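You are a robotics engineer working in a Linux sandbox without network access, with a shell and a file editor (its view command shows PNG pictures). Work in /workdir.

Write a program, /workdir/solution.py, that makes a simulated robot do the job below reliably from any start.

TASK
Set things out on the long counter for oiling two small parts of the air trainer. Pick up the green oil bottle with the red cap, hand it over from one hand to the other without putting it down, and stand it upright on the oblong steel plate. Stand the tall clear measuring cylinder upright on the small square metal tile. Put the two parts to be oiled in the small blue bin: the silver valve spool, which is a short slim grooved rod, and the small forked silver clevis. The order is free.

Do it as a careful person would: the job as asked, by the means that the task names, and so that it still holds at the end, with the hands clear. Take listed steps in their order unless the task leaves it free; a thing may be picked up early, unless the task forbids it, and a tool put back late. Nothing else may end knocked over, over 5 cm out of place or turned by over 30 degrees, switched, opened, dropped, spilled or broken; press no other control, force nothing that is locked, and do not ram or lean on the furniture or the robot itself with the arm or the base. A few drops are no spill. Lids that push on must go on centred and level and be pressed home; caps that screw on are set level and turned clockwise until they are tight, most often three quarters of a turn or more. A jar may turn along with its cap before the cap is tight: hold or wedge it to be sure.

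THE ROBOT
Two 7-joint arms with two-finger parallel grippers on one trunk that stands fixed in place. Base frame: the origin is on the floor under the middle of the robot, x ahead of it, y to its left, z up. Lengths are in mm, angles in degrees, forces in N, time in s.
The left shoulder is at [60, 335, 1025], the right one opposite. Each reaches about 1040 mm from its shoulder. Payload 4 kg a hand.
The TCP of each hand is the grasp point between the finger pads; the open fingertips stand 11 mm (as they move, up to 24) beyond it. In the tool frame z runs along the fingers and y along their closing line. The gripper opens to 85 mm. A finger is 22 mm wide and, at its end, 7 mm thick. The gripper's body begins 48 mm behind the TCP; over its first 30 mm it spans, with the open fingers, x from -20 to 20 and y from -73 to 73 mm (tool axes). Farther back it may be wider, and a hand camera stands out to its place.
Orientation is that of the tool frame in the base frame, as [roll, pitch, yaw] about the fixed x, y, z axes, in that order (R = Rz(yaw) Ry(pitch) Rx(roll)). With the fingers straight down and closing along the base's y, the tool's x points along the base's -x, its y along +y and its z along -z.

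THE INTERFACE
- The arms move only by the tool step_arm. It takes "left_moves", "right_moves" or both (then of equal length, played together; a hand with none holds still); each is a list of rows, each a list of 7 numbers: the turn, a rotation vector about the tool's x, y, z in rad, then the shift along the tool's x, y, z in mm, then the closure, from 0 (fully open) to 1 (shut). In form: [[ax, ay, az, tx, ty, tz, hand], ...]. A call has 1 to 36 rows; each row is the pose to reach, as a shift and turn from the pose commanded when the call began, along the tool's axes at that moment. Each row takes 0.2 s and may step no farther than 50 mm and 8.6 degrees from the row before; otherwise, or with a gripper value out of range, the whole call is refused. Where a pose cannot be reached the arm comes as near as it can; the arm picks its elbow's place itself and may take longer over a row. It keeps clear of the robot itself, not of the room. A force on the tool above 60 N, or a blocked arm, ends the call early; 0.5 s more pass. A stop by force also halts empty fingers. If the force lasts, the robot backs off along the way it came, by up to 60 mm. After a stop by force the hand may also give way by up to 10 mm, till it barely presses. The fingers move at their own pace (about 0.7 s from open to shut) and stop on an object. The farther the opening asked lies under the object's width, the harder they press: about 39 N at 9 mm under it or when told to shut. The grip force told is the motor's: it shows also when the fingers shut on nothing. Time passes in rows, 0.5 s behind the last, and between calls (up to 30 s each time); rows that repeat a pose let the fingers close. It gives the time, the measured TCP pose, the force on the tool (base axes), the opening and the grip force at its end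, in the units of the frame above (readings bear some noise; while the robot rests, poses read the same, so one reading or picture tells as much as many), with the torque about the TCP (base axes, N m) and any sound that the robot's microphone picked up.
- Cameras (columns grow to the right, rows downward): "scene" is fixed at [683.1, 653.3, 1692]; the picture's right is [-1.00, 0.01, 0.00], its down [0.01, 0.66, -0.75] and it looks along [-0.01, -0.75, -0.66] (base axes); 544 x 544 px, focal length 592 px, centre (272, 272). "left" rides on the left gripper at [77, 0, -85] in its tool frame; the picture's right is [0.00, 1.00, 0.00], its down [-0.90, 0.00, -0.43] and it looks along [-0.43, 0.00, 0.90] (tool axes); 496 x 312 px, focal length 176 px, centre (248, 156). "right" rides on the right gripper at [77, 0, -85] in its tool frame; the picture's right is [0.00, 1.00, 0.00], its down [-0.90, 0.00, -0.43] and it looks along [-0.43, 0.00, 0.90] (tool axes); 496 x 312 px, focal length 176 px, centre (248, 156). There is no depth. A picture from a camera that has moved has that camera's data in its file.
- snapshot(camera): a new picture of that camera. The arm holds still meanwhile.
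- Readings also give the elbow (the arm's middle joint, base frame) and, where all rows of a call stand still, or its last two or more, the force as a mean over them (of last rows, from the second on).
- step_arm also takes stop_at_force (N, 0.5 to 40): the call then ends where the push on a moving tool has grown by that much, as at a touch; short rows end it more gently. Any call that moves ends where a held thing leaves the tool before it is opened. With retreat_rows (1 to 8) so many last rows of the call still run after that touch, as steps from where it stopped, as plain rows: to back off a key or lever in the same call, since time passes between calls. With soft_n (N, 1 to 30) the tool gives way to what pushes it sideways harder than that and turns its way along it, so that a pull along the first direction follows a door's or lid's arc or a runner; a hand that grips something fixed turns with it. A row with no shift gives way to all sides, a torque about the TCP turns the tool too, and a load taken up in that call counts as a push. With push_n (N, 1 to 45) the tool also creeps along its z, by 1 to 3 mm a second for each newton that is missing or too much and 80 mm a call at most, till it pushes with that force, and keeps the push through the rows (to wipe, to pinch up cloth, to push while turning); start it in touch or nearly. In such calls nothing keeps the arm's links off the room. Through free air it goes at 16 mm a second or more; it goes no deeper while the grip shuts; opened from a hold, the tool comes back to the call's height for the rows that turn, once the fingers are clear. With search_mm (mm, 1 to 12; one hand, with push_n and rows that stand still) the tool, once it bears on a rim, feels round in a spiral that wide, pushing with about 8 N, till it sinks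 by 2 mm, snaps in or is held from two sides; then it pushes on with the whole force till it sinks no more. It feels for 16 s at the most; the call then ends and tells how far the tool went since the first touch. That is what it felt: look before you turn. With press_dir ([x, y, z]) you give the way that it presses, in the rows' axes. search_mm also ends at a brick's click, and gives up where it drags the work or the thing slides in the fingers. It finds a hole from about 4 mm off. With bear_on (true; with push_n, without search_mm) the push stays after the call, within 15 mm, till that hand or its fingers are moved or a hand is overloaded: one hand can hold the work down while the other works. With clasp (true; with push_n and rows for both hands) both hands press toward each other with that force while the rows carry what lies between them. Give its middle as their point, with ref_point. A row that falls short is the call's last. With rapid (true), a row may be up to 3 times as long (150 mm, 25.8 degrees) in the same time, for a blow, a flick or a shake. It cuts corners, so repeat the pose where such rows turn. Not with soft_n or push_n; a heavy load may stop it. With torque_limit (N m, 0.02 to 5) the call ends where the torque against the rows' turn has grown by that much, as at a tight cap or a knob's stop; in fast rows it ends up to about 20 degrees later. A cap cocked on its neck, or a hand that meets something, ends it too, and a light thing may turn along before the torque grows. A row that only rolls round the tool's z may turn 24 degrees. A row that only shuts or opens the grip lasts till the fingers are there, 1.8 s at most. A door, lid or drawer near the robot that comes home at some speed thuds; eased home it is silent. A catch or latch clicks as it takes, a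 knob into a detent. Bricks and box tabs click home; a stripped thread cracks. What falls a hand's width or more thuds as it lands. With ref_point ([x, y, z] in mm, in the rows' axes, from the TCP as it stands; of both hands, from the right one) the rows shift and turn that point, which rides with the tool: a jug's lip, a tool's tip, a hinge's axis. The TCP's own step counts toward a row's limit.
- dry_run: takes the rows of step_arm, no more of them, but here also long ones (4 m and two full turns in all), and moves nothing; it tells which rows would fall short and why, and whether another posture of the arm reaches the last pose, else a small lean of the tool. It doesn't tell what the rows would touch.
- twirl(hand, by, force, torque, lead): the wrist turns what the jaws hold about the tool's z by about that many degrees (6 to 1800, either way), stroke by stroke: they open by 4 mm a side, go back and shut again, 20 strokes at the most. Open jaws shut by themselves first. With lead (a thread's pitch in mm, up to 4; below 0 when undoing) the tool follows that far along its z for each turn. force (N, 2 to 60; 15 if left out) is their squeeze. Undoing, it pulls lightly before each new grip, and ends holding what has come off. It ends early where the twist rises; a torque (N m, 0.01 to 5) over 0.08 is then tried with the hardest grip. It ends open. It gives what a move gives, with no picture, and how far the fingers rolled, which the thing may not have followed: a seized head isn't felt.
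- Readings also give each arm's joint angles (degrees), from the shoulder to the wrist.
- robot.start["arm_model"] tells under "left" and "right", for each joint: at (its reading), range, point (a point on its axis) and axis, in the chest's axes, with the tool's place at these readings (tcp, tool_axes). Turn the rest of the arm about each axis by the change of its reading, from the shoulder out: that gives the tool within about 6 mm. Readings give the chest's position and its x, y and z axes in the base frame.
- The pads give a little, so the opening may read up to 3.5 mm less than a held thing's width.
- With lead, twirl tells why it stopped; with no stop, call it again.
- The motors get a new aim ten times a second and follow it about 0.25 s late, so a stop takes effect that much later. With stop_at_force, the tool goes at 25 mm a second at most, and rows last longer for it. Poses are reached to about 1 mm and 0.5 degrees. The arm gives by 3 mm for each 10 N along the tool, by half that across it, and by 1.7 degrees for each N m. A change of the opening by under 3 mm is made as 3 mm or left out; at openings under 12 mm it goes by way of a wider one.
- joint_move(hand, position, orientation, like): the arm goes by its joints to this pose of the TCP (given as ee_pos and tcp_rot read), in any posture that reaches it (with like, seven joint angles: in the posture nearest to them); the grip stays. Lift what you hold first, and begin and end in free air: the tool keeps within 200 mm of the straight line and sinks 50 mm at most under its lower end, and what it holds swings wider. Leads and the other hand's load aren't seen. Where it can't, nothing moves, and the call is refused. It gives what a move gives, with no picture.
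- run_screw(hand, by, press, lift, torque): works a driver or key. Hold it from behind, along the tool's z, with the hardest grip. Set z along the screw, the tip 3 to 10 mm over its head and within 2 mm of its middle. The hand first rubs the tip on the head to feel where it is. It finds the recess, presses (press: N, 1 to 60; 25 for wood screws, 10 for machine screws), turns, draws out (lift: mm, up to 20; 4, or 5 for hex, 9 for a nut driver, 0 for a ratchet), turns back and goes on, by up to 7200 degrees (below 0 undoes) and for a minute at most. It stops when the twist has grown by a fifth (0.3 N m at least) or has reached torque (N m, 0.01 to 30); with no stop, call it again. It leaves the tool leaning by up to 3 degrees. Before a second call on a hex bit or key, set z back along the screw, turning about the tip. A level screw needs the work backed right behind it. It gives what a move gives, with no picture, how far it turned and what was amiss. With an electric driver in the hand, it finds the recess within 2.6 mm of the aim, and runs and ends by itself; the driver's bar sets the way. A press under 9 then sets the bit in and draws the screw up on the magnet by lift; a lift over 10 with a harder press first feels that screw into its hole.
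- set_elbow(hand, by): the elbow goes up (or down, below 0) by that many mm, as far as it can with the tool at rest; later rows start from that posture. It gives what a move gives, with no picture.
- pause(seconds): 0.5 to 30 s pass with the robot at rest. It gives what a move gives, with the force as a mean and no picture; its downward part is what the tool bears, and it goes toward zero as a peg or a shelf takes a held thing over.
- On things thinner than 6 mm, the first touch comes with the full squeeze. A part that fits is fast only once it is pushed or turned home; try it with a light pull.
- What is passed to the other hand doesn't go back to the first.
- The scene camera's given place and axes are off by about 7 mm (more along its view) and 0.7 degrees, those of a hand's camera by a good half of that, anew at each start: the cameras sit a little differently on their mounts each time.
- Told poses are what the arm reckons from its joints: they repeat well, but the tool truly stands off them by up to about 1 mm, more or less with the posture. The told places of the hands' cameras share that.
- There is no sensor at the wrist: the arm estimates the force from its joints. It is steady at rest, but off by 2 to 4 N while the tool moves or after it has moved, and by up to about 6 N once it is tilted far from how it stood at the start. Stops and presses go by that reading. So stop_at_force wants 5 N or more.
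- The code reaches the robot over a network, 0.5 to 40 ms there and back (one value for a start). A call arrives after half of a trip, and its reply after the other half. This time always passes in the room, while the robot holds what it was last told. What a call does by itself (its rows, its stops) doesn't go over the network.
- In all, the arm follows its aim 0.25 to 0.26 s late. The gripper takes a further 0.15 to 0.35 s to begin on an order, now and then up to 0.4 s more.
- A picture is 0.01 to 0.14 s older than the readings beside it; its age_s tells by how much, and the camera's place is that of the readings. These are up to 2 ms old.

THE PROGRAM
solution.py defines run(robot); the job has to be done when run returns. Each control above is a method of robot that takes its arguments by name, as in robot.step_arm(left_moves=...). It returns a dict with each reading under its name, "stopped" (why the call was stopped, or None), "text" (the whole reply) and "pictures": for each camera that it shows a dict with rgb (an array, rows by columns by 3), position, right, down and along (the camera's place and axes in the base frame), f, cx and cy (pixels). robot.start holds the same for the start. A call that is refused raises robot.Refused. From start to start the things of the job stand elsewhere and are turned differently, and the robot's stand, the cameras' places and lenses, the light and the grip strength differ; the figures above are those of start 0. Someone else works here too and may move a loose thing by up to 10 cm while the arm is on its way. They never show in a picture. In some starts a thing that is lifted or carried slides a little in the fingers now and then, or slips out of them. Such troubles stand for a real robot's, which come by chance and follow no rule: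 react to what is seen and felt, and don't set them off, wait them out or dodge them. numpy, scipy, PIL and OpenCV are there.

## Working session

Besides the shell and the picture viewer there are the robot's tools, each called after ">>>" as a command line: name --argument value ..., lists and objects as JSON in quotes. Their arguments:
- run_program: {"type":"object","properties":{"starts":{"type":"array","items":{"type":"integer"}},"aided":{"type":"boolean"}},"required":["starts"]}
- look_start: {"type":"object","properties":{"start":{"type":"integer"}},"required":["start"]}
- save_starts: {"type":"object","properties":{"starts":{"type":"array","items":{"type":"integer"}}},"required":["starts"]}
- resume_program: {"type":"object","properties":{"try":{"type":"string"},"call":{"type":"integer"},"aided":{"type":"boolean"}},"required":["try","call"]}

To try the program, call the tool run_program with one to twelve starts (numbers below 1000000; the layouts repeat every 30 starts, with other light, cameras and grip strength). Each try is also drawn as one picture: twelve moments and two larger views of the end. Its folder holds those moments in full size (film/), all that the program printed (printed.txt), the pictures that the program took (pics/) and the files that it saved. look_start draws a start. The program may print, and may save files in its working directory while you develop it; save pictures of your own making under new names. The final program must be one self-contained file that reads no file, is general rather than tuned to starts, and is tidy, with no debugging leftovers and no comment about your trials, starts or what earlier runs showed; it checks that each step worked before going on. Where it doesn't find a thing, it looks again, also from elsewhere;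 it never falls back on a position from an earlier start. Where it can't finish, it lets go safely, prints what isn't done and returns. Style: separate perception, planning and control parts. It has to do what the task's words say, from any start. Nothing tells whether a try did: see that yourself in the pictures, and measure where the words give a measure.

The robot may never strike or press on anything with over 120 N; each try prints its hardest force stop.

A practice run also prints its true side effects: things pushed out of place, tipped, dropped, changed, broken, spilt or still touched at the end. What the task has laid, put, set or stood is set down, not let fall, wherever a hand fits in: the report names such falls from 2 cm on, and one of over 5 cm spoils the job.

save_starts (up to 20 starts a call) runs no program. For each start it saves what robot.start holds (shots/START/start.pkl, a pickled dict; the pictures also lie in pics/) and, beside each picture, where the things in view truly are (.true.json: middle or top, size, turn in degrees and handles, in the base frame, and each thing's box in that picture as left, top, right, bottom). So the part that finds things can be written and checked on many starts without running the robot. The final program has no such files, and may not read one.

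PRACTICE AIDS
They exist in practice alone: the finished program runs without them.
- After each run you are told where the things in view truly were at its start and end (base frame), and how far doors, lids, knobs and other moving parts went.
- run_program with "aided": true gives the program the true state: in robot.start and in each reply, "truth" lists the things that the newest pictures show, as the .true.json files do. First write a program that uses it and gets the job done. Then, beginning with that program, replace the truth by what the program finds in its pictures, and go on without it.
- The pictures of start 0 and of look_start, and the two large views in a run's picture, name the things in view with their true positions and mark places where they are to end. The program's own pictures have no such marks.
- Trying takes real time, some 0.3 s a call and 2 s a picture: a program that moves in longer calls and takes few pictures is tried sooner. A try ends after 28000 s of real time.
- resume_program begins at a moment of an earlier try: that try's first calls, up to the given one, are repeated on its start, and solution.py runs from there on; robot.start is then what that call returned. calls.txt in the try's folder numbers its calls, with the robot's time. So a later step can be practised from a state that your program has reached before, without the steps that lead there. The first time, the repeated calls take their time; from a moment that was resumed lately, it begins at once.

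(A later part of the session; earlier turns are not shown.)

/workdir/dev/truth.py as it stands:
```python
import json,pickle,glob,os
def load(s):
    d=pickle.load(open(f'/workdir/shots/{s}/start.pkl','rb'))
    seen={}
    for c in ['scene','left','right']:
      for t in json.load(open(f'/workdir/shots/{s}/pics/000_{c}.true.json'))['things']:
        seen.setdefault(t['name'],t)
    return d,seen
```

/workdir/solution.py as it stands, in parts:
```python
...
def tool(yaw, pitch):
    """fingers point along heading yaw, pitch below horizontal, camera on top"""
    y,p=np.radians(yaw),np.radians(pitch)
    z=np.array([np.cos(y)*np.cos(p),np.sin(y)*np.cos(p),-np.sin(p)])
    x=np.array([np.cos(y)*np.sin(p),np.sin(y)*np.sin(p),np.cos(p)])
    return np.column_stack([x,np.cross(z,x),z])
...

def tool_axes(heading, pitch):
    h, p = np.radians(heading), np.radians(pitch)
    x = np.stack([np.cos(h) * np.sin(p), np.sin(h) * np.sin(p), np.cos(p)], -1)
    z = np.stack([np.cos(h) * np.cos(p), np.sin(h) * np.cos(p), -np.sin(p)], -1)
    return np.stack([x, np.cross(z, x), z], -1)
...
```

View /workdir/dev/m0.png

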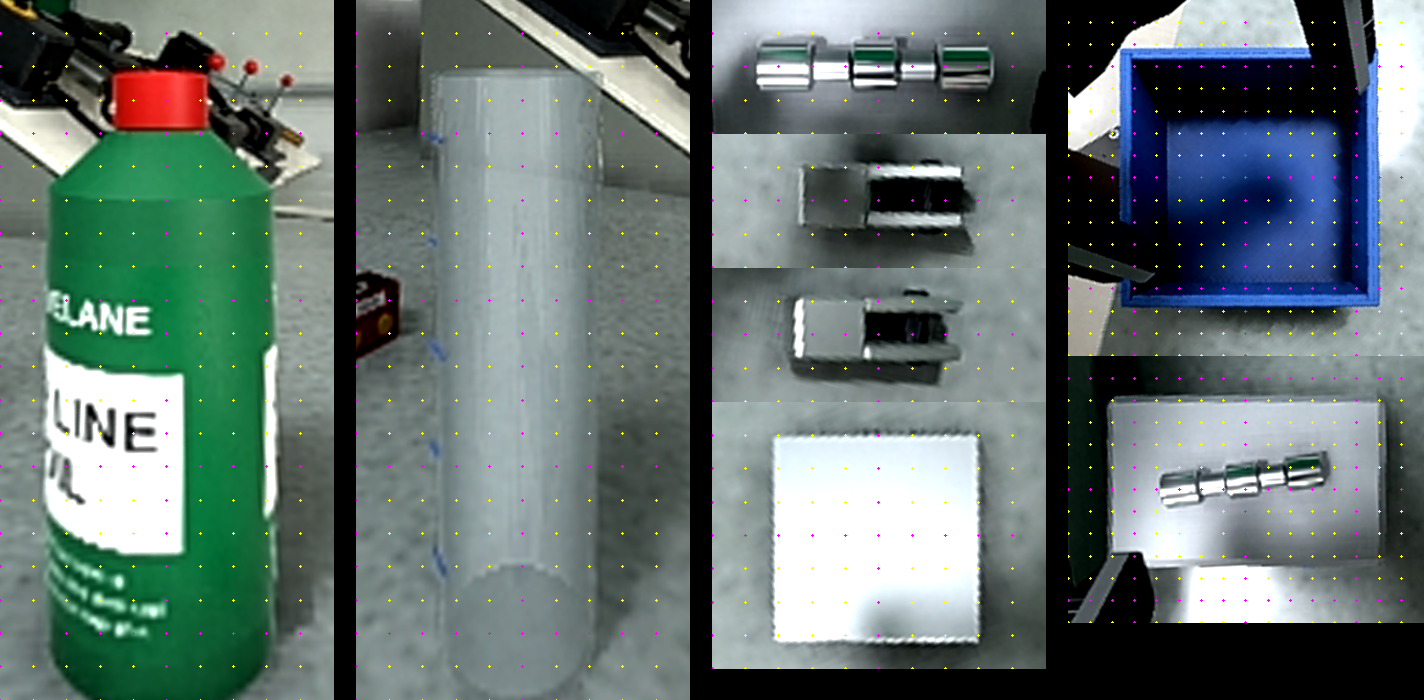

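```bash
mkdir -p /workdir/dev/parts; cd /workdir/dev/parts
cat > 00_head.py <<'E'
"""Sets out the oil bottle, the measuring cylinder, the valve spool and the clevis.

Lengths are in mm and angles in degrees, in the base frame. A hand's pose is
[x, y, z, heading, pitch]: the fingers point along the heading, pitched below
the horizontal, and their closing line is level.
"""

from dataclasses import dataclass, field, replace
from itertools import permutations, product

import cv2
import numpy as np
from scipy.optimize import least_squares
from scipy.sparse.csgraph import dijkstra
from scipy.spatial.transform import Rotation

# --------------------------------------------------------------------------
# The things and the robot
# --------------------------------------------------------------------------

COUNTER = 900.0
BIN_FLOOR = 3.0
BIN_INSIDE = 52.5
FULL_OPENING = 85.0
HANDS = ("left", "right")
OTHER = {"left": "right", "right": "left"}
UP = np.array([0.0, 0.0, 1.0])

SIZES = {
    "bottle": (67, 67, 170),
    "cylinder": (50, 50, 170),
    "clevis": (51, 20, 20),
    "spool": (70, 16, 16),
    "plate": (140, 70, 12),
    "tile": (64, 64, 9),
    "bin": (120, 120, 50),
    "supply": (126, 80, 75),
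    "valve": (52, 36, 36),
}
PROFILES = {  # (height, radius) of the two upright vessels
    "bottle": ((0, 33.3), (135, 33.3), (152, 14), (170, 14)),
    "cylinder": ((0, 22.7), (170, 25)),
}
GOALS = {"bottle": "plate", "cylinder": "tile", "clevis": "bin", "spool": "bin"}


def level(heading):
    """The horizontal unit vector of a heading."""
    h = np.radians(heading)
    return np.stack([np.cos(h), np.sin(h), np.zeros_like(h)], -1)


def heading_of(vector):
    return np.degrees(np.arctan2(vector[..., 1], vector[..., 0]))


def wrap(angle, period=360.0):
    return (angle + period / 2) % period - period / 2


def length(vectors):
    return np.linalg.norm(vectors, axis=-1)


def unit(vectors):
    return vectors / np.maximum(length(vectors), 1e-9)[..., None]


def turn_about(axis, degrees):
    k = np.cross(np.eye(3), axis)
    angle = np.radians(degrees)[..., None, None]
    return np.eye(3) + np.sin(angle) * k + (1 - np.cos(angle)) * (k @ k)


def tool_axes(heading, pitch):
    """The tool's axes as columns, with the camera on the upper side."""
    p = np.radians(pitch)[..., None]
    x = level(heading) * np.sin(p) + UP * np.cos(p)
    z = level(heading) * np.cos(p) - UP * np.sin(p)
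    return np.stack([x, np.cross(z, x), z], -1)


def radius_at(name, height):
    return np.interp(height, *zip(*PROFILES[name]))


@dataclass
class Thing:
    """A thing by its middle. A lying vessel's top points along its yaw."""

    name: str
    centre: np.ndarray
    yaw: float = 0.0
    lying: bool = False

    @property
    def size(self):
        size = SIZES[self.name]
        return np.array(size[::-1] if self.lying else size, float)

    @property
    def foot(self):
        return self.centre[2] - self.size[2] / 2

    @property
    def top(self):
        return self.centre[2] + self.size[2] / 2

    @property
    def standing(self):
        return self.name in PROFILES and not self.lying


def resting(name, place, surface, yaw=0.0, lying=False):
    """The thing at a place on a surface of the given height."""
    height = SIZES[name][0 if lying else 2]
    return Thing(name, np.array([place[0], place[1], surface + height / 2]), yaw, lying)


E
cat > 20_planning.py <<'E'
# --------------------------------------------------------------------------
# Planning: the arms
# --------------------------------------------------------------------------

PAD_HALF_WIDTH = 11.0
WRIST_BALLS = np.array(
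    [(0, y, -68, 20) for y in (-12, 12)]
    + [(0, y, -90, 22) for y in (-20, 20)]
    + [(-40, y, z, 15) for y in (-8, 8) for z in (-95, -110)]
    + [(84, 0, -99, 21), (55, 0, -115, 10)]
    + [(62, y, -154, 24) for y in (-30, 0, 30)]
    + [(0, 0, z, 41) for z in (-135, -170, -205, -240)]
    + [(0, 0, -275, 54), (0, 0, -310, 64)], float)


def fingertip(opening):
    """How far the fingertips stand beyond the TCP; they swing out as they shut."""
    return np.sqrt(57.0 ** 2 - (opening / 2 - 5) ** 2) - 32


def pad_balls(opening):
    tip = fingertip(opening)
    return np.array([(x, side * (opening / 2 + 3.5), tip - back, 3.5) for side in (-1, 1)
                     for x in (-7.5, 0, 7.5) for back in (3.5, 13, 24, 34)])


def hand_balls(opening):
    """Balls (x, y, z, radius) round the hand behind its pads, in the tool frame."""
    half, out = opening / 2, fingertip(opening) - fingertip(FULL_OPENING)
    links = [(10, half + 7, out - 35), (5, half + 22, out - 41), (5, 0.8 * half + 31, out - 63),
             (5, 0.5 * half + 43, 1.5 * out - 84), (10, half / 2 + 12, out / 2 - 53)]
    fingers = [(sx * x, sy * y, z, 10) for x, y, z in links for sx in (-1, 1) for sy in (-1, 1)]
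    return np.vstack([fingers, WRIST_BALLS])


def carried(balls, position, axes):
    """Balls of the tool frame at one or more poses of the tool."""
    centres = position[..., None, :] + balls[:, :3] @ np.swapaxes(axes, -1, -2)
    return np.concatenate([centres, np.broadcast_to(balls[:, 3:], centres.shape[:-1] + (1,))], -1)


class Arm:
    """Kinematics of one arm, with its elbow kept up."""

    def __init__(self, model, chest):
        self.at = np.array(model["at"])
        self.limits = np.array(model["range"])
        self.points = np.array(model["point"]) + chest
        self.axes = unit(np.array(model["axis"]))
        self.tcp = np.array(model["tcp"]) + chest
        self.tool = np.array(model["tool_axes"]).T
        tcp, self.stretched_tool, points, axes = self.forward(np.zeros(7))
        self.signs = np.sign(axes[:, 1] + axes[:, 2])
        self.shoulder = np.array([*points[0, :2], points[1, 2]])
        self.upper, self.fore, self.hand = np.diff([*points[[1, 3, 5], 2], tcp[2]])

    def forward(self, joints):
        """The tool's position and axes, and each joint's point and axis."""
        turn, shift = np.eye(3), np.zeros(joints.shape[:-1] + (3,))
        points, axes = [], []
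        for i, (point, axis) in enumerate(zip(self.points, self.axes)):
            points.append(turn @ point + shift)
            axes.append(np.broadcast_to(turn @ axis, shift.shape))
            turn = turn @ turn_about(axis, joints[..., i] - self.at[i])
            shift = points[-1] - turn @ point
        return turn @ self.tcp + shift, turn @ self.tool, np.stack(points, -2), np.stack(axes, -2)

    def inverse(self, pose, flip=False):
        """Joint angles for poses (NaN out of reach); flip takes the other wrist posture."""
        axes = tool_axes(pose[..., 3], pose[..., 4])
        wrist = pose[..., :3] - self.hand * axes[..., 2] - self.shoulder
        cosine = (length(wrist) ** 2 - self.upper ** 2 - self.fore ** 2) / (2 * self.upper * self.fore)
        elbow = np.arccos(np.where(abs(cosine) < 1, cosine, np.nan))
        lean = np.arctan2(length(wrist[..., :2]), wrist[..., 2]) - np.arctan2(
            self.fore * np.sin(elbow), self.upper + self.fore * np.cos(elbow))
        pan, lean, elbow = heading_of(wrist), np.degrees(lean), np.degrees(elbow)
        m = turn_about((0, 1, 0), -lean - elbow) @ turn_about(UP, -pan) @ axes @ self.stretched_tool.T
        s = np.where((m[..., 0, 2] < 0) != flip, -1.0, 1.0)
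        twist, bend, roll = np.degrees([np.arctan2(s * m[..., 1, 2], s * m[..., 0, 2]),
                                        s * np.arccos(np.clip(m[..., 2, 2], -1, 1)),
                                        np.arctan2(s * m[..., 2, 1], -s * m[..., 2, 0])])
        return np.stack([pan, lean, 0 * pan, elbow, twist, bend, roll], -1) * self.signs

    def slack(self, joints):
        """Degrees left to each joint's end, a stretched elbow counting as one."""
        slack = np.minimum(joints - self.limits[:, 0], self.limits[:, 1] - joints)
        slack[..., 3] = np.minimum(slack[..., 3], joints[..., 3] - 12)
        return np.nan_to_num(slack, nan=-1.0)

    def balls(self, joints, opening, load=None):
        """Balls round the arm, and round the pads with their load, in the base frame."""
        position, axes, points, _ = self.forward(joints)
        links = [points[..., a, :] + share * (points[..., b, :] - points[..., a, :])
                 for a, b, count in ((0, 1, 2), (1, 3, 7), (3, 5, 6))
                 for share in np.arange(count) / count]
        links = np.stack(links, -2)
        links = np.concatenate([links, np.full(links.shape[:-1] + (1,), 62.0)], -1)
        ends = pad_balls(opening) if load is None else np.vstack([pad_balls(opening), load])
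        return (np.concatenate([links, carried(hand_balls(opening), position, axes)], -2),
                carried(ends, position, axes))


# --------------------------------------------------------------------------
# Planning: free space and paths
# --------------------------------------------------------------------------

TRAVEL_MARGIN = 18.0
LEAST_MARGIN = 2.5
AMPLE_MARGIN = 35.0
LEAST_SLACK = 5.0
TRAINER_FRONT = 580.0
TRAINER_GAP = 92.0
ROBOT_POST = (-10, 0, 0, 0, 0, 60, 0, 2000)


def prisms_of(thing):
    """Upright prisms (x, y, yaw, half length, half width, rounding, foot, top) round a thing."""
    (x, y), (a, b) = thing.centre[:2], thing.size[:2] / 2
    if thing.name == "bottle" and thing.standing:
        return [(x, y, 0, 0, 0, r, thing.foot, thing.foot + h) for r, h in ((a, 138), (25, 146), (15, 170))]
    if thing.standing:
        return [(x, y, 0, 0, 0, a, thing.foot, thing.top)]
    if thing.name == "bin":
        wall = (a - BIN_INSIDE) / 2
        return [(*(thing.centre + (a - wall) * level(yaw))[:2], yaw, wall, a, 0, thing.foot, thing.top)
                for yaw in thing.yaw + np.arange(0, 360, 90)]
    return [(x, y, thing.yaw, a, b, 0, thing.foot, thing.top)]


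def prism_gap(balls, prism):
    x, y, yaw, a, b, rounding, foot, top = prism
    c, s, _ = level(yaw)
    dx, dy = balls[..., 0] - x, balls[..., 1] - y
    u, v = abs(c * dx + s * dy) - a, abs(c * dy - s * dx) - b
    side = np.hypot(np.maximum(u, 0), np.maximum(v, 0)) + np.minimum(np.maximum(u, v), 0) - rounding
    over = np.maximum(balls[..., 2] - top, foot - balls[..., 2])
    gap = np.hypot(np.maximum(side, 0), np.maximum(over, 0)) + np.minimum(np.maximum(side, over), 0)
    return (gap - balls[..., 3]).min(-1)


def ball_gap(these, those):
    a, b = these[..., :3], those[..., :3]
    squares = (a ** 2).sum(-1)[..., :, None] + (b ** 2).sum(-1)[..., None, :] - 2 * a @ np.swapaxes(b, -1, -2)
    return (np.sqrt(np.maximum(squares, 0)) - these[..., :, None, 3] - those[..., None, :, 3]).min((-1, -2))


class Space:
    """What one arm has to keep clear of: the counter, the things, the trainer, the other arm."""

    def __init__(self, arm, things, other=None):
        self.arm = arm
        self.other = other
        self.prisms = [(thing.name, prism) for thing in things.values() for prism in prisms_of(thing)]
        self.prisms.append(("post", ROBOT_POST))
        if "supply" in things:
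            side = things["supply"].centre[1] + TRAINER_GAP
            self.prisms.append(("trainer", (TRAINER_FRONT + 500, side + 500, 0, 500, 500, 0, 0, 2000)))

    def clearance(self, joints, opening, load=None, touch=()):
        """The least gap in each posture. The pads and their load may meet what touch names."""
        body, ends = self.arm.balls(joints, opening, load)
        whole = np.concatenate([body, ends], -2)
        raised = (body if "counter" in touch else whole)[..., 2:, :]
        gaps = [(raised[..., 2] - raised[..., 3]).min(-1) - COUNTER]
        gaps += [prism_gap(body if name in touch else whole, prism) for name, prism in self.prisms]
        if self.other is not None:
            gaps.append(ball_gap(whole, self.other))
        return np.min(gaps, 0)

    def rate(self, poses, opening, load=None, touch=()):
        """How roomy and easy each row of poses is, at its worst; -inf where it can't be done."""
        joints = self.arm.inverse(poses)
        slack = self.arm.slack(joints)
        able = slack.min((-1, -2)) > LEAST_SLACK
        scores = np.full(len(poses), -np.inf)
        if able.any():
            joints = joints[able]
            gap = self.clearance(joints, opening, load, touch).min(-1)
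            strain = 0.6 * np.maximum(22 - slack[able], 0).sum(-1)
            strain += 5 * abs(np.sin(np.radians(joints[..., 4])) * np.sin(np.radians(joints[..., 5])))
            room = 2 * np.sqrt(AMPLE_MARGIN * np.clip(gap, 0, AMPLE_MARGIN)) - AMPLE_MARGIN
            scores[able] = np.where(gap > LEAST_MARGIN, room - strain.max(-1), -np.inf)
        return scores

    def way_points(self, start, goal):
        """Poses above, and nearer the shoulder than, both ends of a move and its middle."""
        position, axes, _, _ = self.arm.forward(np.array([start, (start + goal) / 2, goal]))
        headings = heading_of(axes[..., 1]) + 90
        pitches = np.degrees(np.arctan2(-axes[:, 2, 2], axes[:, 2, 0]))
        poses = []
        for point, heading, pitch in zip(position, headings, pitches):
            outward = heading_of(point - self.arm.shoulder)
            for rise, back in product((0, 50, 110, 180, 250), (0, 90, 220)):
                place = point + rise * UP - back * level(outward)
                poses.append([*place, heading, pitch])
                if rise > 100:
                    poses.append([*place, outward, np.clip(pitch, 20, 55)])
        return np.array(poses)

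    def passable(self, a, b, opening, load, margin):
        shares = np.linspace(0, 1, 4 + int(abs(b - a).max() / 1.5))[:, None]
        joints = a + shares * (b - a)
        track = self.arm.forward(joints)[0]
        stray = length(track - track[0] - shares * (track[-1] - track[0])).max()
        sag = min(track[0, 2], track[-1, 2]) - track[:, 2].min()
        return stray < 130 and sag < 35 and self.clearance(joints, opening, load).min() > margin

    def path(self, start, pose, opening, load=None):
        """Poses with their postures, joined by free straight joint moves; None without a way."""
        goal = self.arm.inverse(pose)
        if self.arm.slack(goal).min() < 1:
            return None
        vias = self.way_points(start, goal)
        poses = np.vstack([pose, pose, vias, vias])
        nodes = np.vstack([start, goal, self.arm.inverse(vias), self.arm.inverse(vias, flip=True)])
        keep = (self.arm.slack(nodes).min(-1) > LEAST_SLACK) & (abs(nodes[:, 4]) < 125)
        keep[keep] = self.clearance(nodes[keep], opening, load) > TRAVEL_MARGIN
        keep[:2] = True
        poses, nodes = poses[keep], nodes[keep]
        margins = np.minimum(self.clearance(nodes, opening, load) - 1.5, TRAVEL_MARGIN)
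        position = self.arm.forward(nodes)[0]
        costs = 60 + length(position - position[:, None]) + 2 * abs(nodes - nodes[:, None]).max(-1)
        checked = set()
        while True:
            total, before = dijkstra(costs, indices=0, return_predecessors=True)
            if np.isinf(total[1]):
                return None
            route = [1]
            while route[0] != 0:
                route.insert(0, before[route[0]])
            for i, j in zip(route, route[1:]):
                if (i, j) not in checked and not self.passable(
                        nodes[i], nodes[j], opening, load, min(margins[i], margins[j])):
                    costs[i, j] = costs[j, i] = 0
                    break
                checked.add((i, j))
            else:
                return [(poses[i], nodes[i]) for i in route[1:]]


# --------------------------------------------------------------------------
# Planning: grips and the order of the work
# --------------------------------------------------------------------------

APPROACH = 85.0
HOVER = 28.0
TIP_GAP = 2.0
PARKED = {"left": np.array([350.0, 450, 1230, -10, 55]), "right": np.array([350.0, -500, 1230, 10, 55])}


@dataclass
class Grip:
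    """How a hand holds a thing: the thing's middle and long axis in the tool frame."""

    name: str
    width: float
    centre: np.ndarray
    axis: np.ndarray
    merit: float = 0.0

    @property
    def opening(self):
        """The opening with which the fingers come and go."""
        return min(FULL_OPENING, self.width + (35 if self.name in PROFILES else 24))

    @property
    def upright_pitch(self):
        return np.degrees(np.arctan2(-self.axis[2], self.axis[0]))

    @property
    def endwise(self):
        return abs(self.axis[1]) > 0.7

    def balls(self):
        """Balls round the held thing, in the tool frame."""
        if self.name not in PROFILES:
            long, _, thick = SIZES[self.name]
            spots = np.linspace(thick - long, long - thick, 5) / 2
            return np.array([(*(self.centre + s * self.axis), thick / 2) for s in spots])
        half = SIZES[self.name][2] / 2
        radius = SIZES[self.name][0] / 2
        across = np.array([(0, 1, 0), np.cross(self.axis, (0, 1, 0))])
        rim = (radius - 6) * level(np.arange(0, 360, 45))[:, :2] @ across + (6 - half) * self.axis
        core = [(*(self.centre + (h - half) * self.axis), radius_at(self.name, h))
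                for h in np.linspace(radius, 2 * half - 12, 7)]
        return np.array(core + [(*(self.centre + point), 6) for point in rim])

    def poses(self, centre, headings, pitch):
        """Poses of the hand that have the thing's middle at the given place."""
        headings, pitch = np.broadcast_arrays(np.array(headings, float), pitch)
        position = centre - tool_axes(headings, pitch) @ self.centre
        return np.concatenate([position, np.stack([headings, pitch], -1)], -1)

    def thing_at(self, position, axes):
        """The held thing, with the tool at that pose."""
        axis = axes @ self.axis
        lying = self.name in PROFILES and axis[2] < 0.7
        return Thing(self.name, position + axes @ self.centre, heading_of(axis), lying)


def vessel_grip(name, height, pitch, merit=0.0):
    """A grip round an upright vessel, at a height over its foot."""
    axes = tool_axes(0.0, pitch)
    centre = (SIZES[name][2] / 2 - height) * UP + (2, 0, 0)
    return Grip(name, 2 * radius_at(name, height), centre @ axes, UP @ axes, merit)


def part_grip(name, endwise, pitch):
    """A grip on a lying part, by its ends or across, with the fingertips just over the surface."""
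    width, middle = SIZES[name][0 if endwise else 1], SIZES[name][2] / 2
    tip, p = fingertip(width), np.radians(pitch)
    corner = tip * np.array([np.cos(p), 0, -np.sin(p)]) - PAD_HALF_WIDTH * np.array([np.sin(p), 0, np.cos(p)])
    rise = middle - TIP_GAP
    behind = rise / np.tan(p)
    before = min(rise * np.tan(p), 2 * PAD_HALF_WIDTH / np.sin(p) - behind)
    axes = tool_axes(0.0, pitch)
    centre = corner + ((before - behind) / 2, 0, rise)
    axis = np.array([0.0, 1, 0]) if endwise else axes[0]
    return Grip(name, width, centre @ axes, axis, -0.25 * abs(85 - pitch) - 10 * endwise)


def backed_off(poses, distance):
    back = -distance * tool_axes(poses[..., 3], poses[..., 4])[..., 2]
    return poses + np.concatenate([back, 0 * back[..., :2]], -1)


def raised(poses, height):
    return poses + np.array([0, 0, height, 0, 0])


@dataclass
class Choice:
    """A rated way to take or leave a thing."""

    score: float = -np.inf
    hand: str = None
    grip: Grip = None
    pose: np.ndarray = None
    receiver: "Choice" = None

    def __bool__(self):
        return bool(np.isfinite(self.score))


def best(choices):
    return max(choices, key=lambda choice: choice.score, default=Choice())


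def jointly(*scores):
    """The score of steps that all have to work: mostly that of the worst."""
    return min(scores) + 0.1 * (np.mean(scores) - min(scores)) if np.isfinite(min(scores)) else -np.inf


class Planner:
    """Chooses hands, grips and poses for a given state of the things."""

    def __init__(self, arms, things):
        self.arms = arms
        self.things = things

    def having(self, *things):
        return Planner(self.arms, {**self.things, **{thing.name: thing for thing in things}})

    def space(self, hand, without=None):
        return Space(self.arms[hand], {n: t for n, t in self.things.items() if n != without})

    def outward(self, hand, place):
        return heading_of(place - self.arms[hand].shoulder)

    def rate_contact(self, hand, grip, thing, poses, support, opening):
        """Rates poses at a resting thing: coming or going empty, and rising or sinking with it."""
        touch = ("counter", thing.name, support)
        empty = np.stack([backed_off(poses, share * APPROACH) for share in (0, 0.3, 0.65, 1)], 1)
        scores = self.having(thing).space(hand).rate(empty, opening, touch=touch)
        able = np.isfinite(scores)
        loaded = np.stack([poses[able], raised(poses[able], HOVER)], 1)
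        scores[able] = np.minimum(
            scores[able], self.space(hand, thing.name).rate(loaded, grip.width, grip.balls(), touch))
        return scores

    def support_of(self, thing):
        for name in ("supply", "plate", "tile"):
            under = self.things.get(name)
            if under and abs(under.top - thing.foot) < 4 and length((under.centre - thing.centre)[:2]) < 80:
                return name
        return "counter"

    def stand(self, hand, grip, thing):
        """The best pose at which the grip meets a standing vessel."""
        headings = self.outward(hand, thing.centre) + np.arange(-90, 91, 7.5)
        poses = grip.poses(thing.centre, headings, grip.upright_pitch)
        scores = self.rate_contact(hand, grip, thing, poses, self.support_of(thing), grip.opening)
        return Choice(scores.max() + grip.merit, hand, grip, poses[scores.argmax()])

    def part_takes(self, hand, thing):
        """Ways to take a lying part."""
        for endwise, pitch in product((False, True), (90, 80, 70, 60, 50, 42)):
            grip = part_grip(thing.name, endwise, pitch)
            poses = grip.poses(thing.centre, thing.yaw + 90 * endwise + np.array([0, 180]), pitch)
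            scores = self.rate_contact(hand, grip, thing, poses, self.support_of(thing), grip.opening)
            if np.isfinite(scores.max()):
                yield Choice(scores.max() + grip.merit, hand, grip, poses[scores.argmax()])

    def into_bin(self, hand, grip):
        """The best pose at which to let a part go in the bin, low and to one side of it."""
        box = self.things["bin"]
        if grip.endwise:
            pitches = (90, 80, 70, 60)
        else:
            pitches = (np.degrees(np.arctan2(abs(grip.axis[0]), abs(grip.axis[2]))),)
        space = self.space(hand, grip.name)
        floor = box.centre - (box.size[2] / 2 - BIN_FLOOR) * UP
        alone = not any(name != grip.name and self.in_bin(name) for name in ("clevis", "spool"))
        ends = np.vstack([pad_balls(grip.width + 6), grip.balls()])
        options, merits = [], []
        for heading, pitch, aside, ahead, drop in product(
                box.yaw + np.arange(0, 360, 45), pitches, (-22, -11, 0, 11, 22), (0, 12), (0, 8, 15)):
            along, across = level(heading + np.array([0, 90]))
            shift = (aside * along if grip.endwise else aside * across + ahead * along)
            if grip.endwise and ahead:
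                continue
            pose = grip.poses(floor + shift, heading, pitch)
            placed = carried(ends, pose[:3], tool_axes(heading, pitch))
            options.append(raised(pose, floor[2] + drop - (placed[:, 2] - placed[:, 3]).min()))
            merits.append(-0.7 * drop + 0.5 * alone * abs(aside))
        options = np.array(options)
        rows = np.stack([raised(options, height) for height in (0, 20, 45, 75)], 1)
        scores = space.rate(rows, grip.width + 6, grip.balls(), ("counter",)) + merits
        return Choice(scores.max(), hand, grip, options[scores.argmax()])

    def in_bin(self, name):
        part, box = self.things.get(name), self.things.get("bin")
        if part is None or box is None:
            return False
        offset = (part.centre - box.centre) @ turn_about(UP, box.yaw)
        return abs(offset[:2]).max() < BIN_INSIDE and part.centre[2] < box.top

    def on_goal(self, name):
        goal = self.things[GOALS[name]]
        return resting(name, goal.centre, goal.top)

    def part_transfer(self, name):
        plans = []
        for hand in HANDS:
            for take in sorted(self.part_takes(hand, self.things[name]), key=lambda c: -c.score)[:3]:
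                plans.append(replace(take, score=jointly(take.score, 20 + self.into_bin(hand, take.grip).score)))
        return best(plans)

    def vessel_transfer(self, name, target):
        """One hand moves a standing vessel to the target."""
        height = {"cylinder": 128, "bottle": 105}[name]
        plans = []
        for hand, pitch in product(HANDS, (10, 20, 30, 40)):
            grip = vessel_grip(name, height, pitch)
            take = self.stand(hand, grip, self.things[name])
            if take:
                plans.append(replace(take, score=jointly(take.score, self.stand(hand, grip, target).score)))
        return best(plans)

    def bottle_transfer(self):
        """One hand takes the bottle high or low; the other takes it over there where it is free."""
        high = [vessel_grip("bottle", 110, pitch) for pitch in (10, 20, 30)]
        low = [vessel_grip("bottle", 50, pitch) for pitch in (10, 15, 20)]
        plans = []
        for giver, (first, second) in product(HANDS, ((high, low), (low, high))):
            take = best(self.stand(giver, grip, self.things["bottle"]) for grip in first)
            leave = best(self.stand(OTHER[giver], grip, self.on_goal("bottle")) for grip in second)
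            plans.append(replace(take, score=jointly(take.score, leave.score), receiver=leave))
        return best(plans)

    def transfer(self, name):
        if name == "bottle":
            return self.bottle_transfer()
        if name == "cylinder":
            return self.vessel_transfer(name, self.on_goal(name))
        return self.part_transfer(name)

    def meetings(self, giver, held, wanted):
        """Poses of the giver and the receiver for the handover, the best first."""
        receiver = OTHER[giver]
        places = np.array(list(product((500, 580, 660, 740), range(-240, 241, 80), (1015, 1075, 1140, 1200))))
        sides = []
        for hand, grip in ((giver, held), (receiver, wanted)):
            inward = -1 if hand == "left" else 1
            headings = inward * np.array([35, 50, 65, 80])
            poses = np.array([grip.poses(place, headings, grip.upright_pitch) for place in places])
            rows = np.stack([poses, backed_off(poses, APPROACH)], -2).reshape(-1, 2, 5)
            space = self.space(hand, "bottle")
            scores = np.minimum(space.rate(rows, FULL_OPENING), space.rate(rows[:, :1], grip.width, grip.balls()))
            sides.append((poses, scores.reshape(poses.shape[:2])))
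        (gives, give_scores), (takes, take_scores) = sides
        scores = np.minimum(give_scores[:, :, None], take_scores[:, None, :])
        scores -= 0.05 * (places[:, 2] - places[:, 2].min())[:, None, None]
        scores -= 0.3 * np.maximum(115 - abs(gives[:, :, None, 3] - takes[:, None, :, 3]), 0)
        for index in np.argsort(-scores, axis=None)[:60]:
            place, i, j = np.unravel_index(index, scores.shape)
            if np.isfinite(scores[place, i, j]):
                pair = [np.vstack(self.arms[hand].balls(self.arms[hand].inverse(pose), FULL_OPENING))
                        for hand, pose in ((giver, gives[place, i]), (receiver, takes[place, j]))]
                if ball_gap(*pair) > 6:
                    yield gives[place, i], takes[place, j]

    def best_order(self, names):
        """The order of the open transfers whose worst step is best, with its score."""
        known = {}

        def score(name, before):
            moved = tuple(sorted(set(before) & set(PROFILES)))
            if (name, moved) not in known:
                known[name, moved] = self.having(*map(self.on_goal, moved)).transfer(name).score
            return known[name, moved]

        def rating(order):
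            scores = [score(name, order[:i]) for i, name in enumerate(order)]
            spool_first = {"spool", "clevis"} <= set(order) and order.index("spool") < order.index("clevis")
            return np.mean(np.maximum(scores, -1000)) + min(max(min(scores), -1000), 20) - 3 * spool_first

        order = max(permutations(names), key=rating)
        return order, [score(name, order[:i]) for i, name in enumerate(order)]


E
cd ..; cat > build.py <<'E'
import sys,glob
def source(extra=()):
    fs=sorted(glob.glob('/workdir/dev/parts/[0-8]*.py'))+['/workdir/dev/parts/'+e for e in extra]
    return ''.join(open(f).read() for f in fs).rstrip('\n')+'\n'
def module(extra=()):
    import types
    open('/workdir/dev/_sol.py','w').write(source(extra))
    import importlib,_sol; return importlib.reload(_sol)
if __name__=='__main__':
    open('/workdir/solution.py','w').write(source(sys.argv[1:]))
E
cat >> truth.py <<'E'
import numpy as np
NAMES={'air tool oil can':'bottle','steel slide plate':'plate','measuring cylinder':'cylinder','polished metal tile':'tile','valve spool':'spool','rod clevis':'clevis','parts bin':'bin','power supply box':'supply','valve body':'valve'}
def things(S,seen):
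    T={NAMES[n]:S.Thing(NAMES[n],np.array(t['centre']),t['yaw']) for n,t in seen.items() if n in NAMES and 'centre' in t}
    if 'bin' not in T and 'bin blue' in seen: T['bin']=S.resting('bin',seen['bin blue']['top'],900,seen['bin blue']['yaw'])
    sp=T['spool'].centre
    T['supply']=S.resting('supply',sp,900,-98)
    T.setdefault('valve',S.resting('valve',[sp[0],sp[1]-800],900,-90))
    return T
E
cat > t_plan.py <<'E'
import build,time,sys,numpy as np
from truth import *
S=build.module()
np.set_printoptions(precision=0,suppress=True,linewidth=200)
for s in range(20):
    d,seen=load(s); T=things(S,seen)
    if 'bin' not in T: T['bin']=S.resting('bin',{1:(690,200),15:(745,70)}[s],900,{1:5,15:30}[s])
    arms={h:S.Arm(d['arm_model'][h],np.array(d['chest position'])) for h in S.HANDS}
    P=S.Planner(arms,T); t=time.time()
    order,sc=P.best_order(list(S.GOALS))
    out=f'{s} {time.time()-t:.1f}s '
    for n,x in zip(order,sc):
        c=P.transfer(n)
        out+=f' | {n} {x:.0f}'
        if c:
            out+=f' {c.hand[0]} p{c.pose[4]:.0f} h{S.wrap(c.pose[3]-P.outward(c.hand,c.pose[:3])):.0f} z{c.pose[2]:.0f}'+(' end' if c.grip.endwise else '')
            if c.receiver: 
                m=next(P.meetings(c.hand,c.grip,c.receiver.grip),None)
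                out+=f' ->p{c.receiver.pose[4]:.0f} {m and m[0]}'
        if n in S.PROFILES: P=P.having(P.on_goal(n))
    print(out)
E
python3 t_plan.py
```

```text
0 3.3s  | bottle 12 l p10 h0 z1010 ->p10 [ 659.   82. 1100.  -50.   10.] | cylinder 23 l p10 h0 z1028 | clevis 24 r p90 h128 z927 | spool -0 l p60 h4 z997 end
1 3.1s  | bottle 12 l p10 h0 z1010 ->p10 [ 740. -238. 1100.  -80.   10.] | cylinder 20 r p10 h-60 z1028 | clevis 13 l p60 h-1 z926 end | spool 0 l p60 h1 z997 end
2 2.8s  | bottle -inf | cylinder 23 l p10 h0 z1028 | clevis 18 l p80 h8 z925 end | spool -2 l p50 h4 z997 end
3 2.8s  | cylinder 23 l p10 h0 z1028 | bottle 9 l p15 h0 z950 ->p10 [ 740. -238. 1040.  -80.   15.] | clevis 22 r p80 h138 z928 | spool -1 l p60 h11 z997 end
4 3.3s  | cylinder 18 r p10 h-68 z1028 | bottle 10 l p10 h0 z1010 ->p10 [ 659.   82. 1100.  -50.   10.] | clevis 16 l p70 h10 z926 end | spool 1 l p60 h1 z997 end
5 3.0s  | bottle 9 l p10 h23 z1010 ->p10 [ 659.   82. 1100.  -50.   10.] | clevis 24 l p90 h-137 z927 | cylinder 22 l p10 h0 z1028 | spool 0 l p60 h-3 z997 end
6 3.0s  | cylinder 23 l p10 h0 z1028 | bottle 9 r p10 h-53 z1010 ->p10 [ 738. -241. 1100.   35.   10.] | clevis 24 r p90 h-112 z927 | spool -0 l p60 h9 z997 end
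7 2.9s  | bottle 10 l p15 h0 z950 ->p10 [ 739.  -78. 1040.  -65.   15.] | cylinder 22 l p10 h0 z1028 | clevis 24 l p90 h77 z927 | spool 17 l p90 h-89 z1002
8 3.0s  | bottle 10 r p10 h-53 z1010 ->p15 [ 738. -241. 1100.   35.   10.] | clevis 16 r p70 h10 z926 end | cylinder 22 l p10 h0 z1028 | spool -3 l p50 h9 z997 end
9 3.0s  | clevis 24 l p90 h57 z927 | spool 5 l p80 h1 z995 end | cylinder 19 r p10 h-60 z1028 | bottle 12 l p10 h0 z1010 ->p10 [ 659. -238. 1100.  -65.   10.]
10 2.4s  | bottle 11 r p10 h0 z1010 ->p10 [ 738. -241. 1100.   35.   10.] | cylinder 20 l p10 h23 z1028 | clevis 22 r p80 h-29 z928 | spool -2 l p50 h4 z997 end
11 2.2s  | bottle 10 r p10 h-60 z1010 ->p15 [ 659.   78. 1100.   65.   10.] | cylinder 23 l p10 h0 z1028 | clevis 18 l p70 h-8 z929 | spool -2 l p50 h1 z997 end
12 3.3s  | cylinder 19 r p10 h-53 z1028 | bottle 11 l p10 h0 z1010 ->p10 [ 659. -238. 1100.  -65.   10.] | clevis 24 r p90 h98 z927 | spool -0 l p60 h10 z997 end
13 2.8s  | bottle 10 l p15 h0 z950 ->p10 [ 659.   82. 1040.  -50.   15.] | cylinder 22 l p10 h0 z1028 | clevis 24 r p90 h59 z927 | spool -2 l p50 h1 z997 end
14 3.5s  | bottle 8 r p10 h-68 z1010 ->p10 [ 659.  -82. 1100.   50.   10.] | cylinder 23 l p10 h0 z1028 | clevis 22 l p80 h107 z928 | spool 5 l p80 h1 z995 end
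15 2.1s  | cylinder 20 l p10 h0 z1028 | bottle 12 l p10 h0 z1010 ->p10 [ 740. -238. 1100.  -80.   10.] | clevis 12 l p60 h1 z929 | spool -1 l p60 h11 z997 end
16 3.2s  | cylinder 20 l p10 h0 z1028 | bottle 10 l p10 h15 z1010 ->p10 [ 739.   82. 1100.  -50.   10.] | clevis 23 l p80 h-52 z928 | spool 3 l p70 h0 z996 end
17 3.8s  | bottle 12 r p10 h0 z1010 ->p10 [ 659.   78. 1100.   65.   10.] | clevis 23 l p80 h-64 z928 | cylinder 21 l p10 h0 z1028 | spool -0 l p60 h-3 z997 end
18 3.2s  | cylinder 22 l p10 h0 z1028 | bottle 10 l p15 h0 z950 ->p10 [ 659.   82. 1040.  -50.   15.] | clevis 23 r p80 h92 z928 | spool 5 l p80 h5 z995 end
19 3.3s  | bottle 10 l p15 h0 z950 ->p10 [ 659.   82. 1040.  -50.   15.] | cylinder 22 l p10 h0 z1028 | clevis 23 r p90 h-14 z927 | spool 3 l p70 h5 z996 end
```

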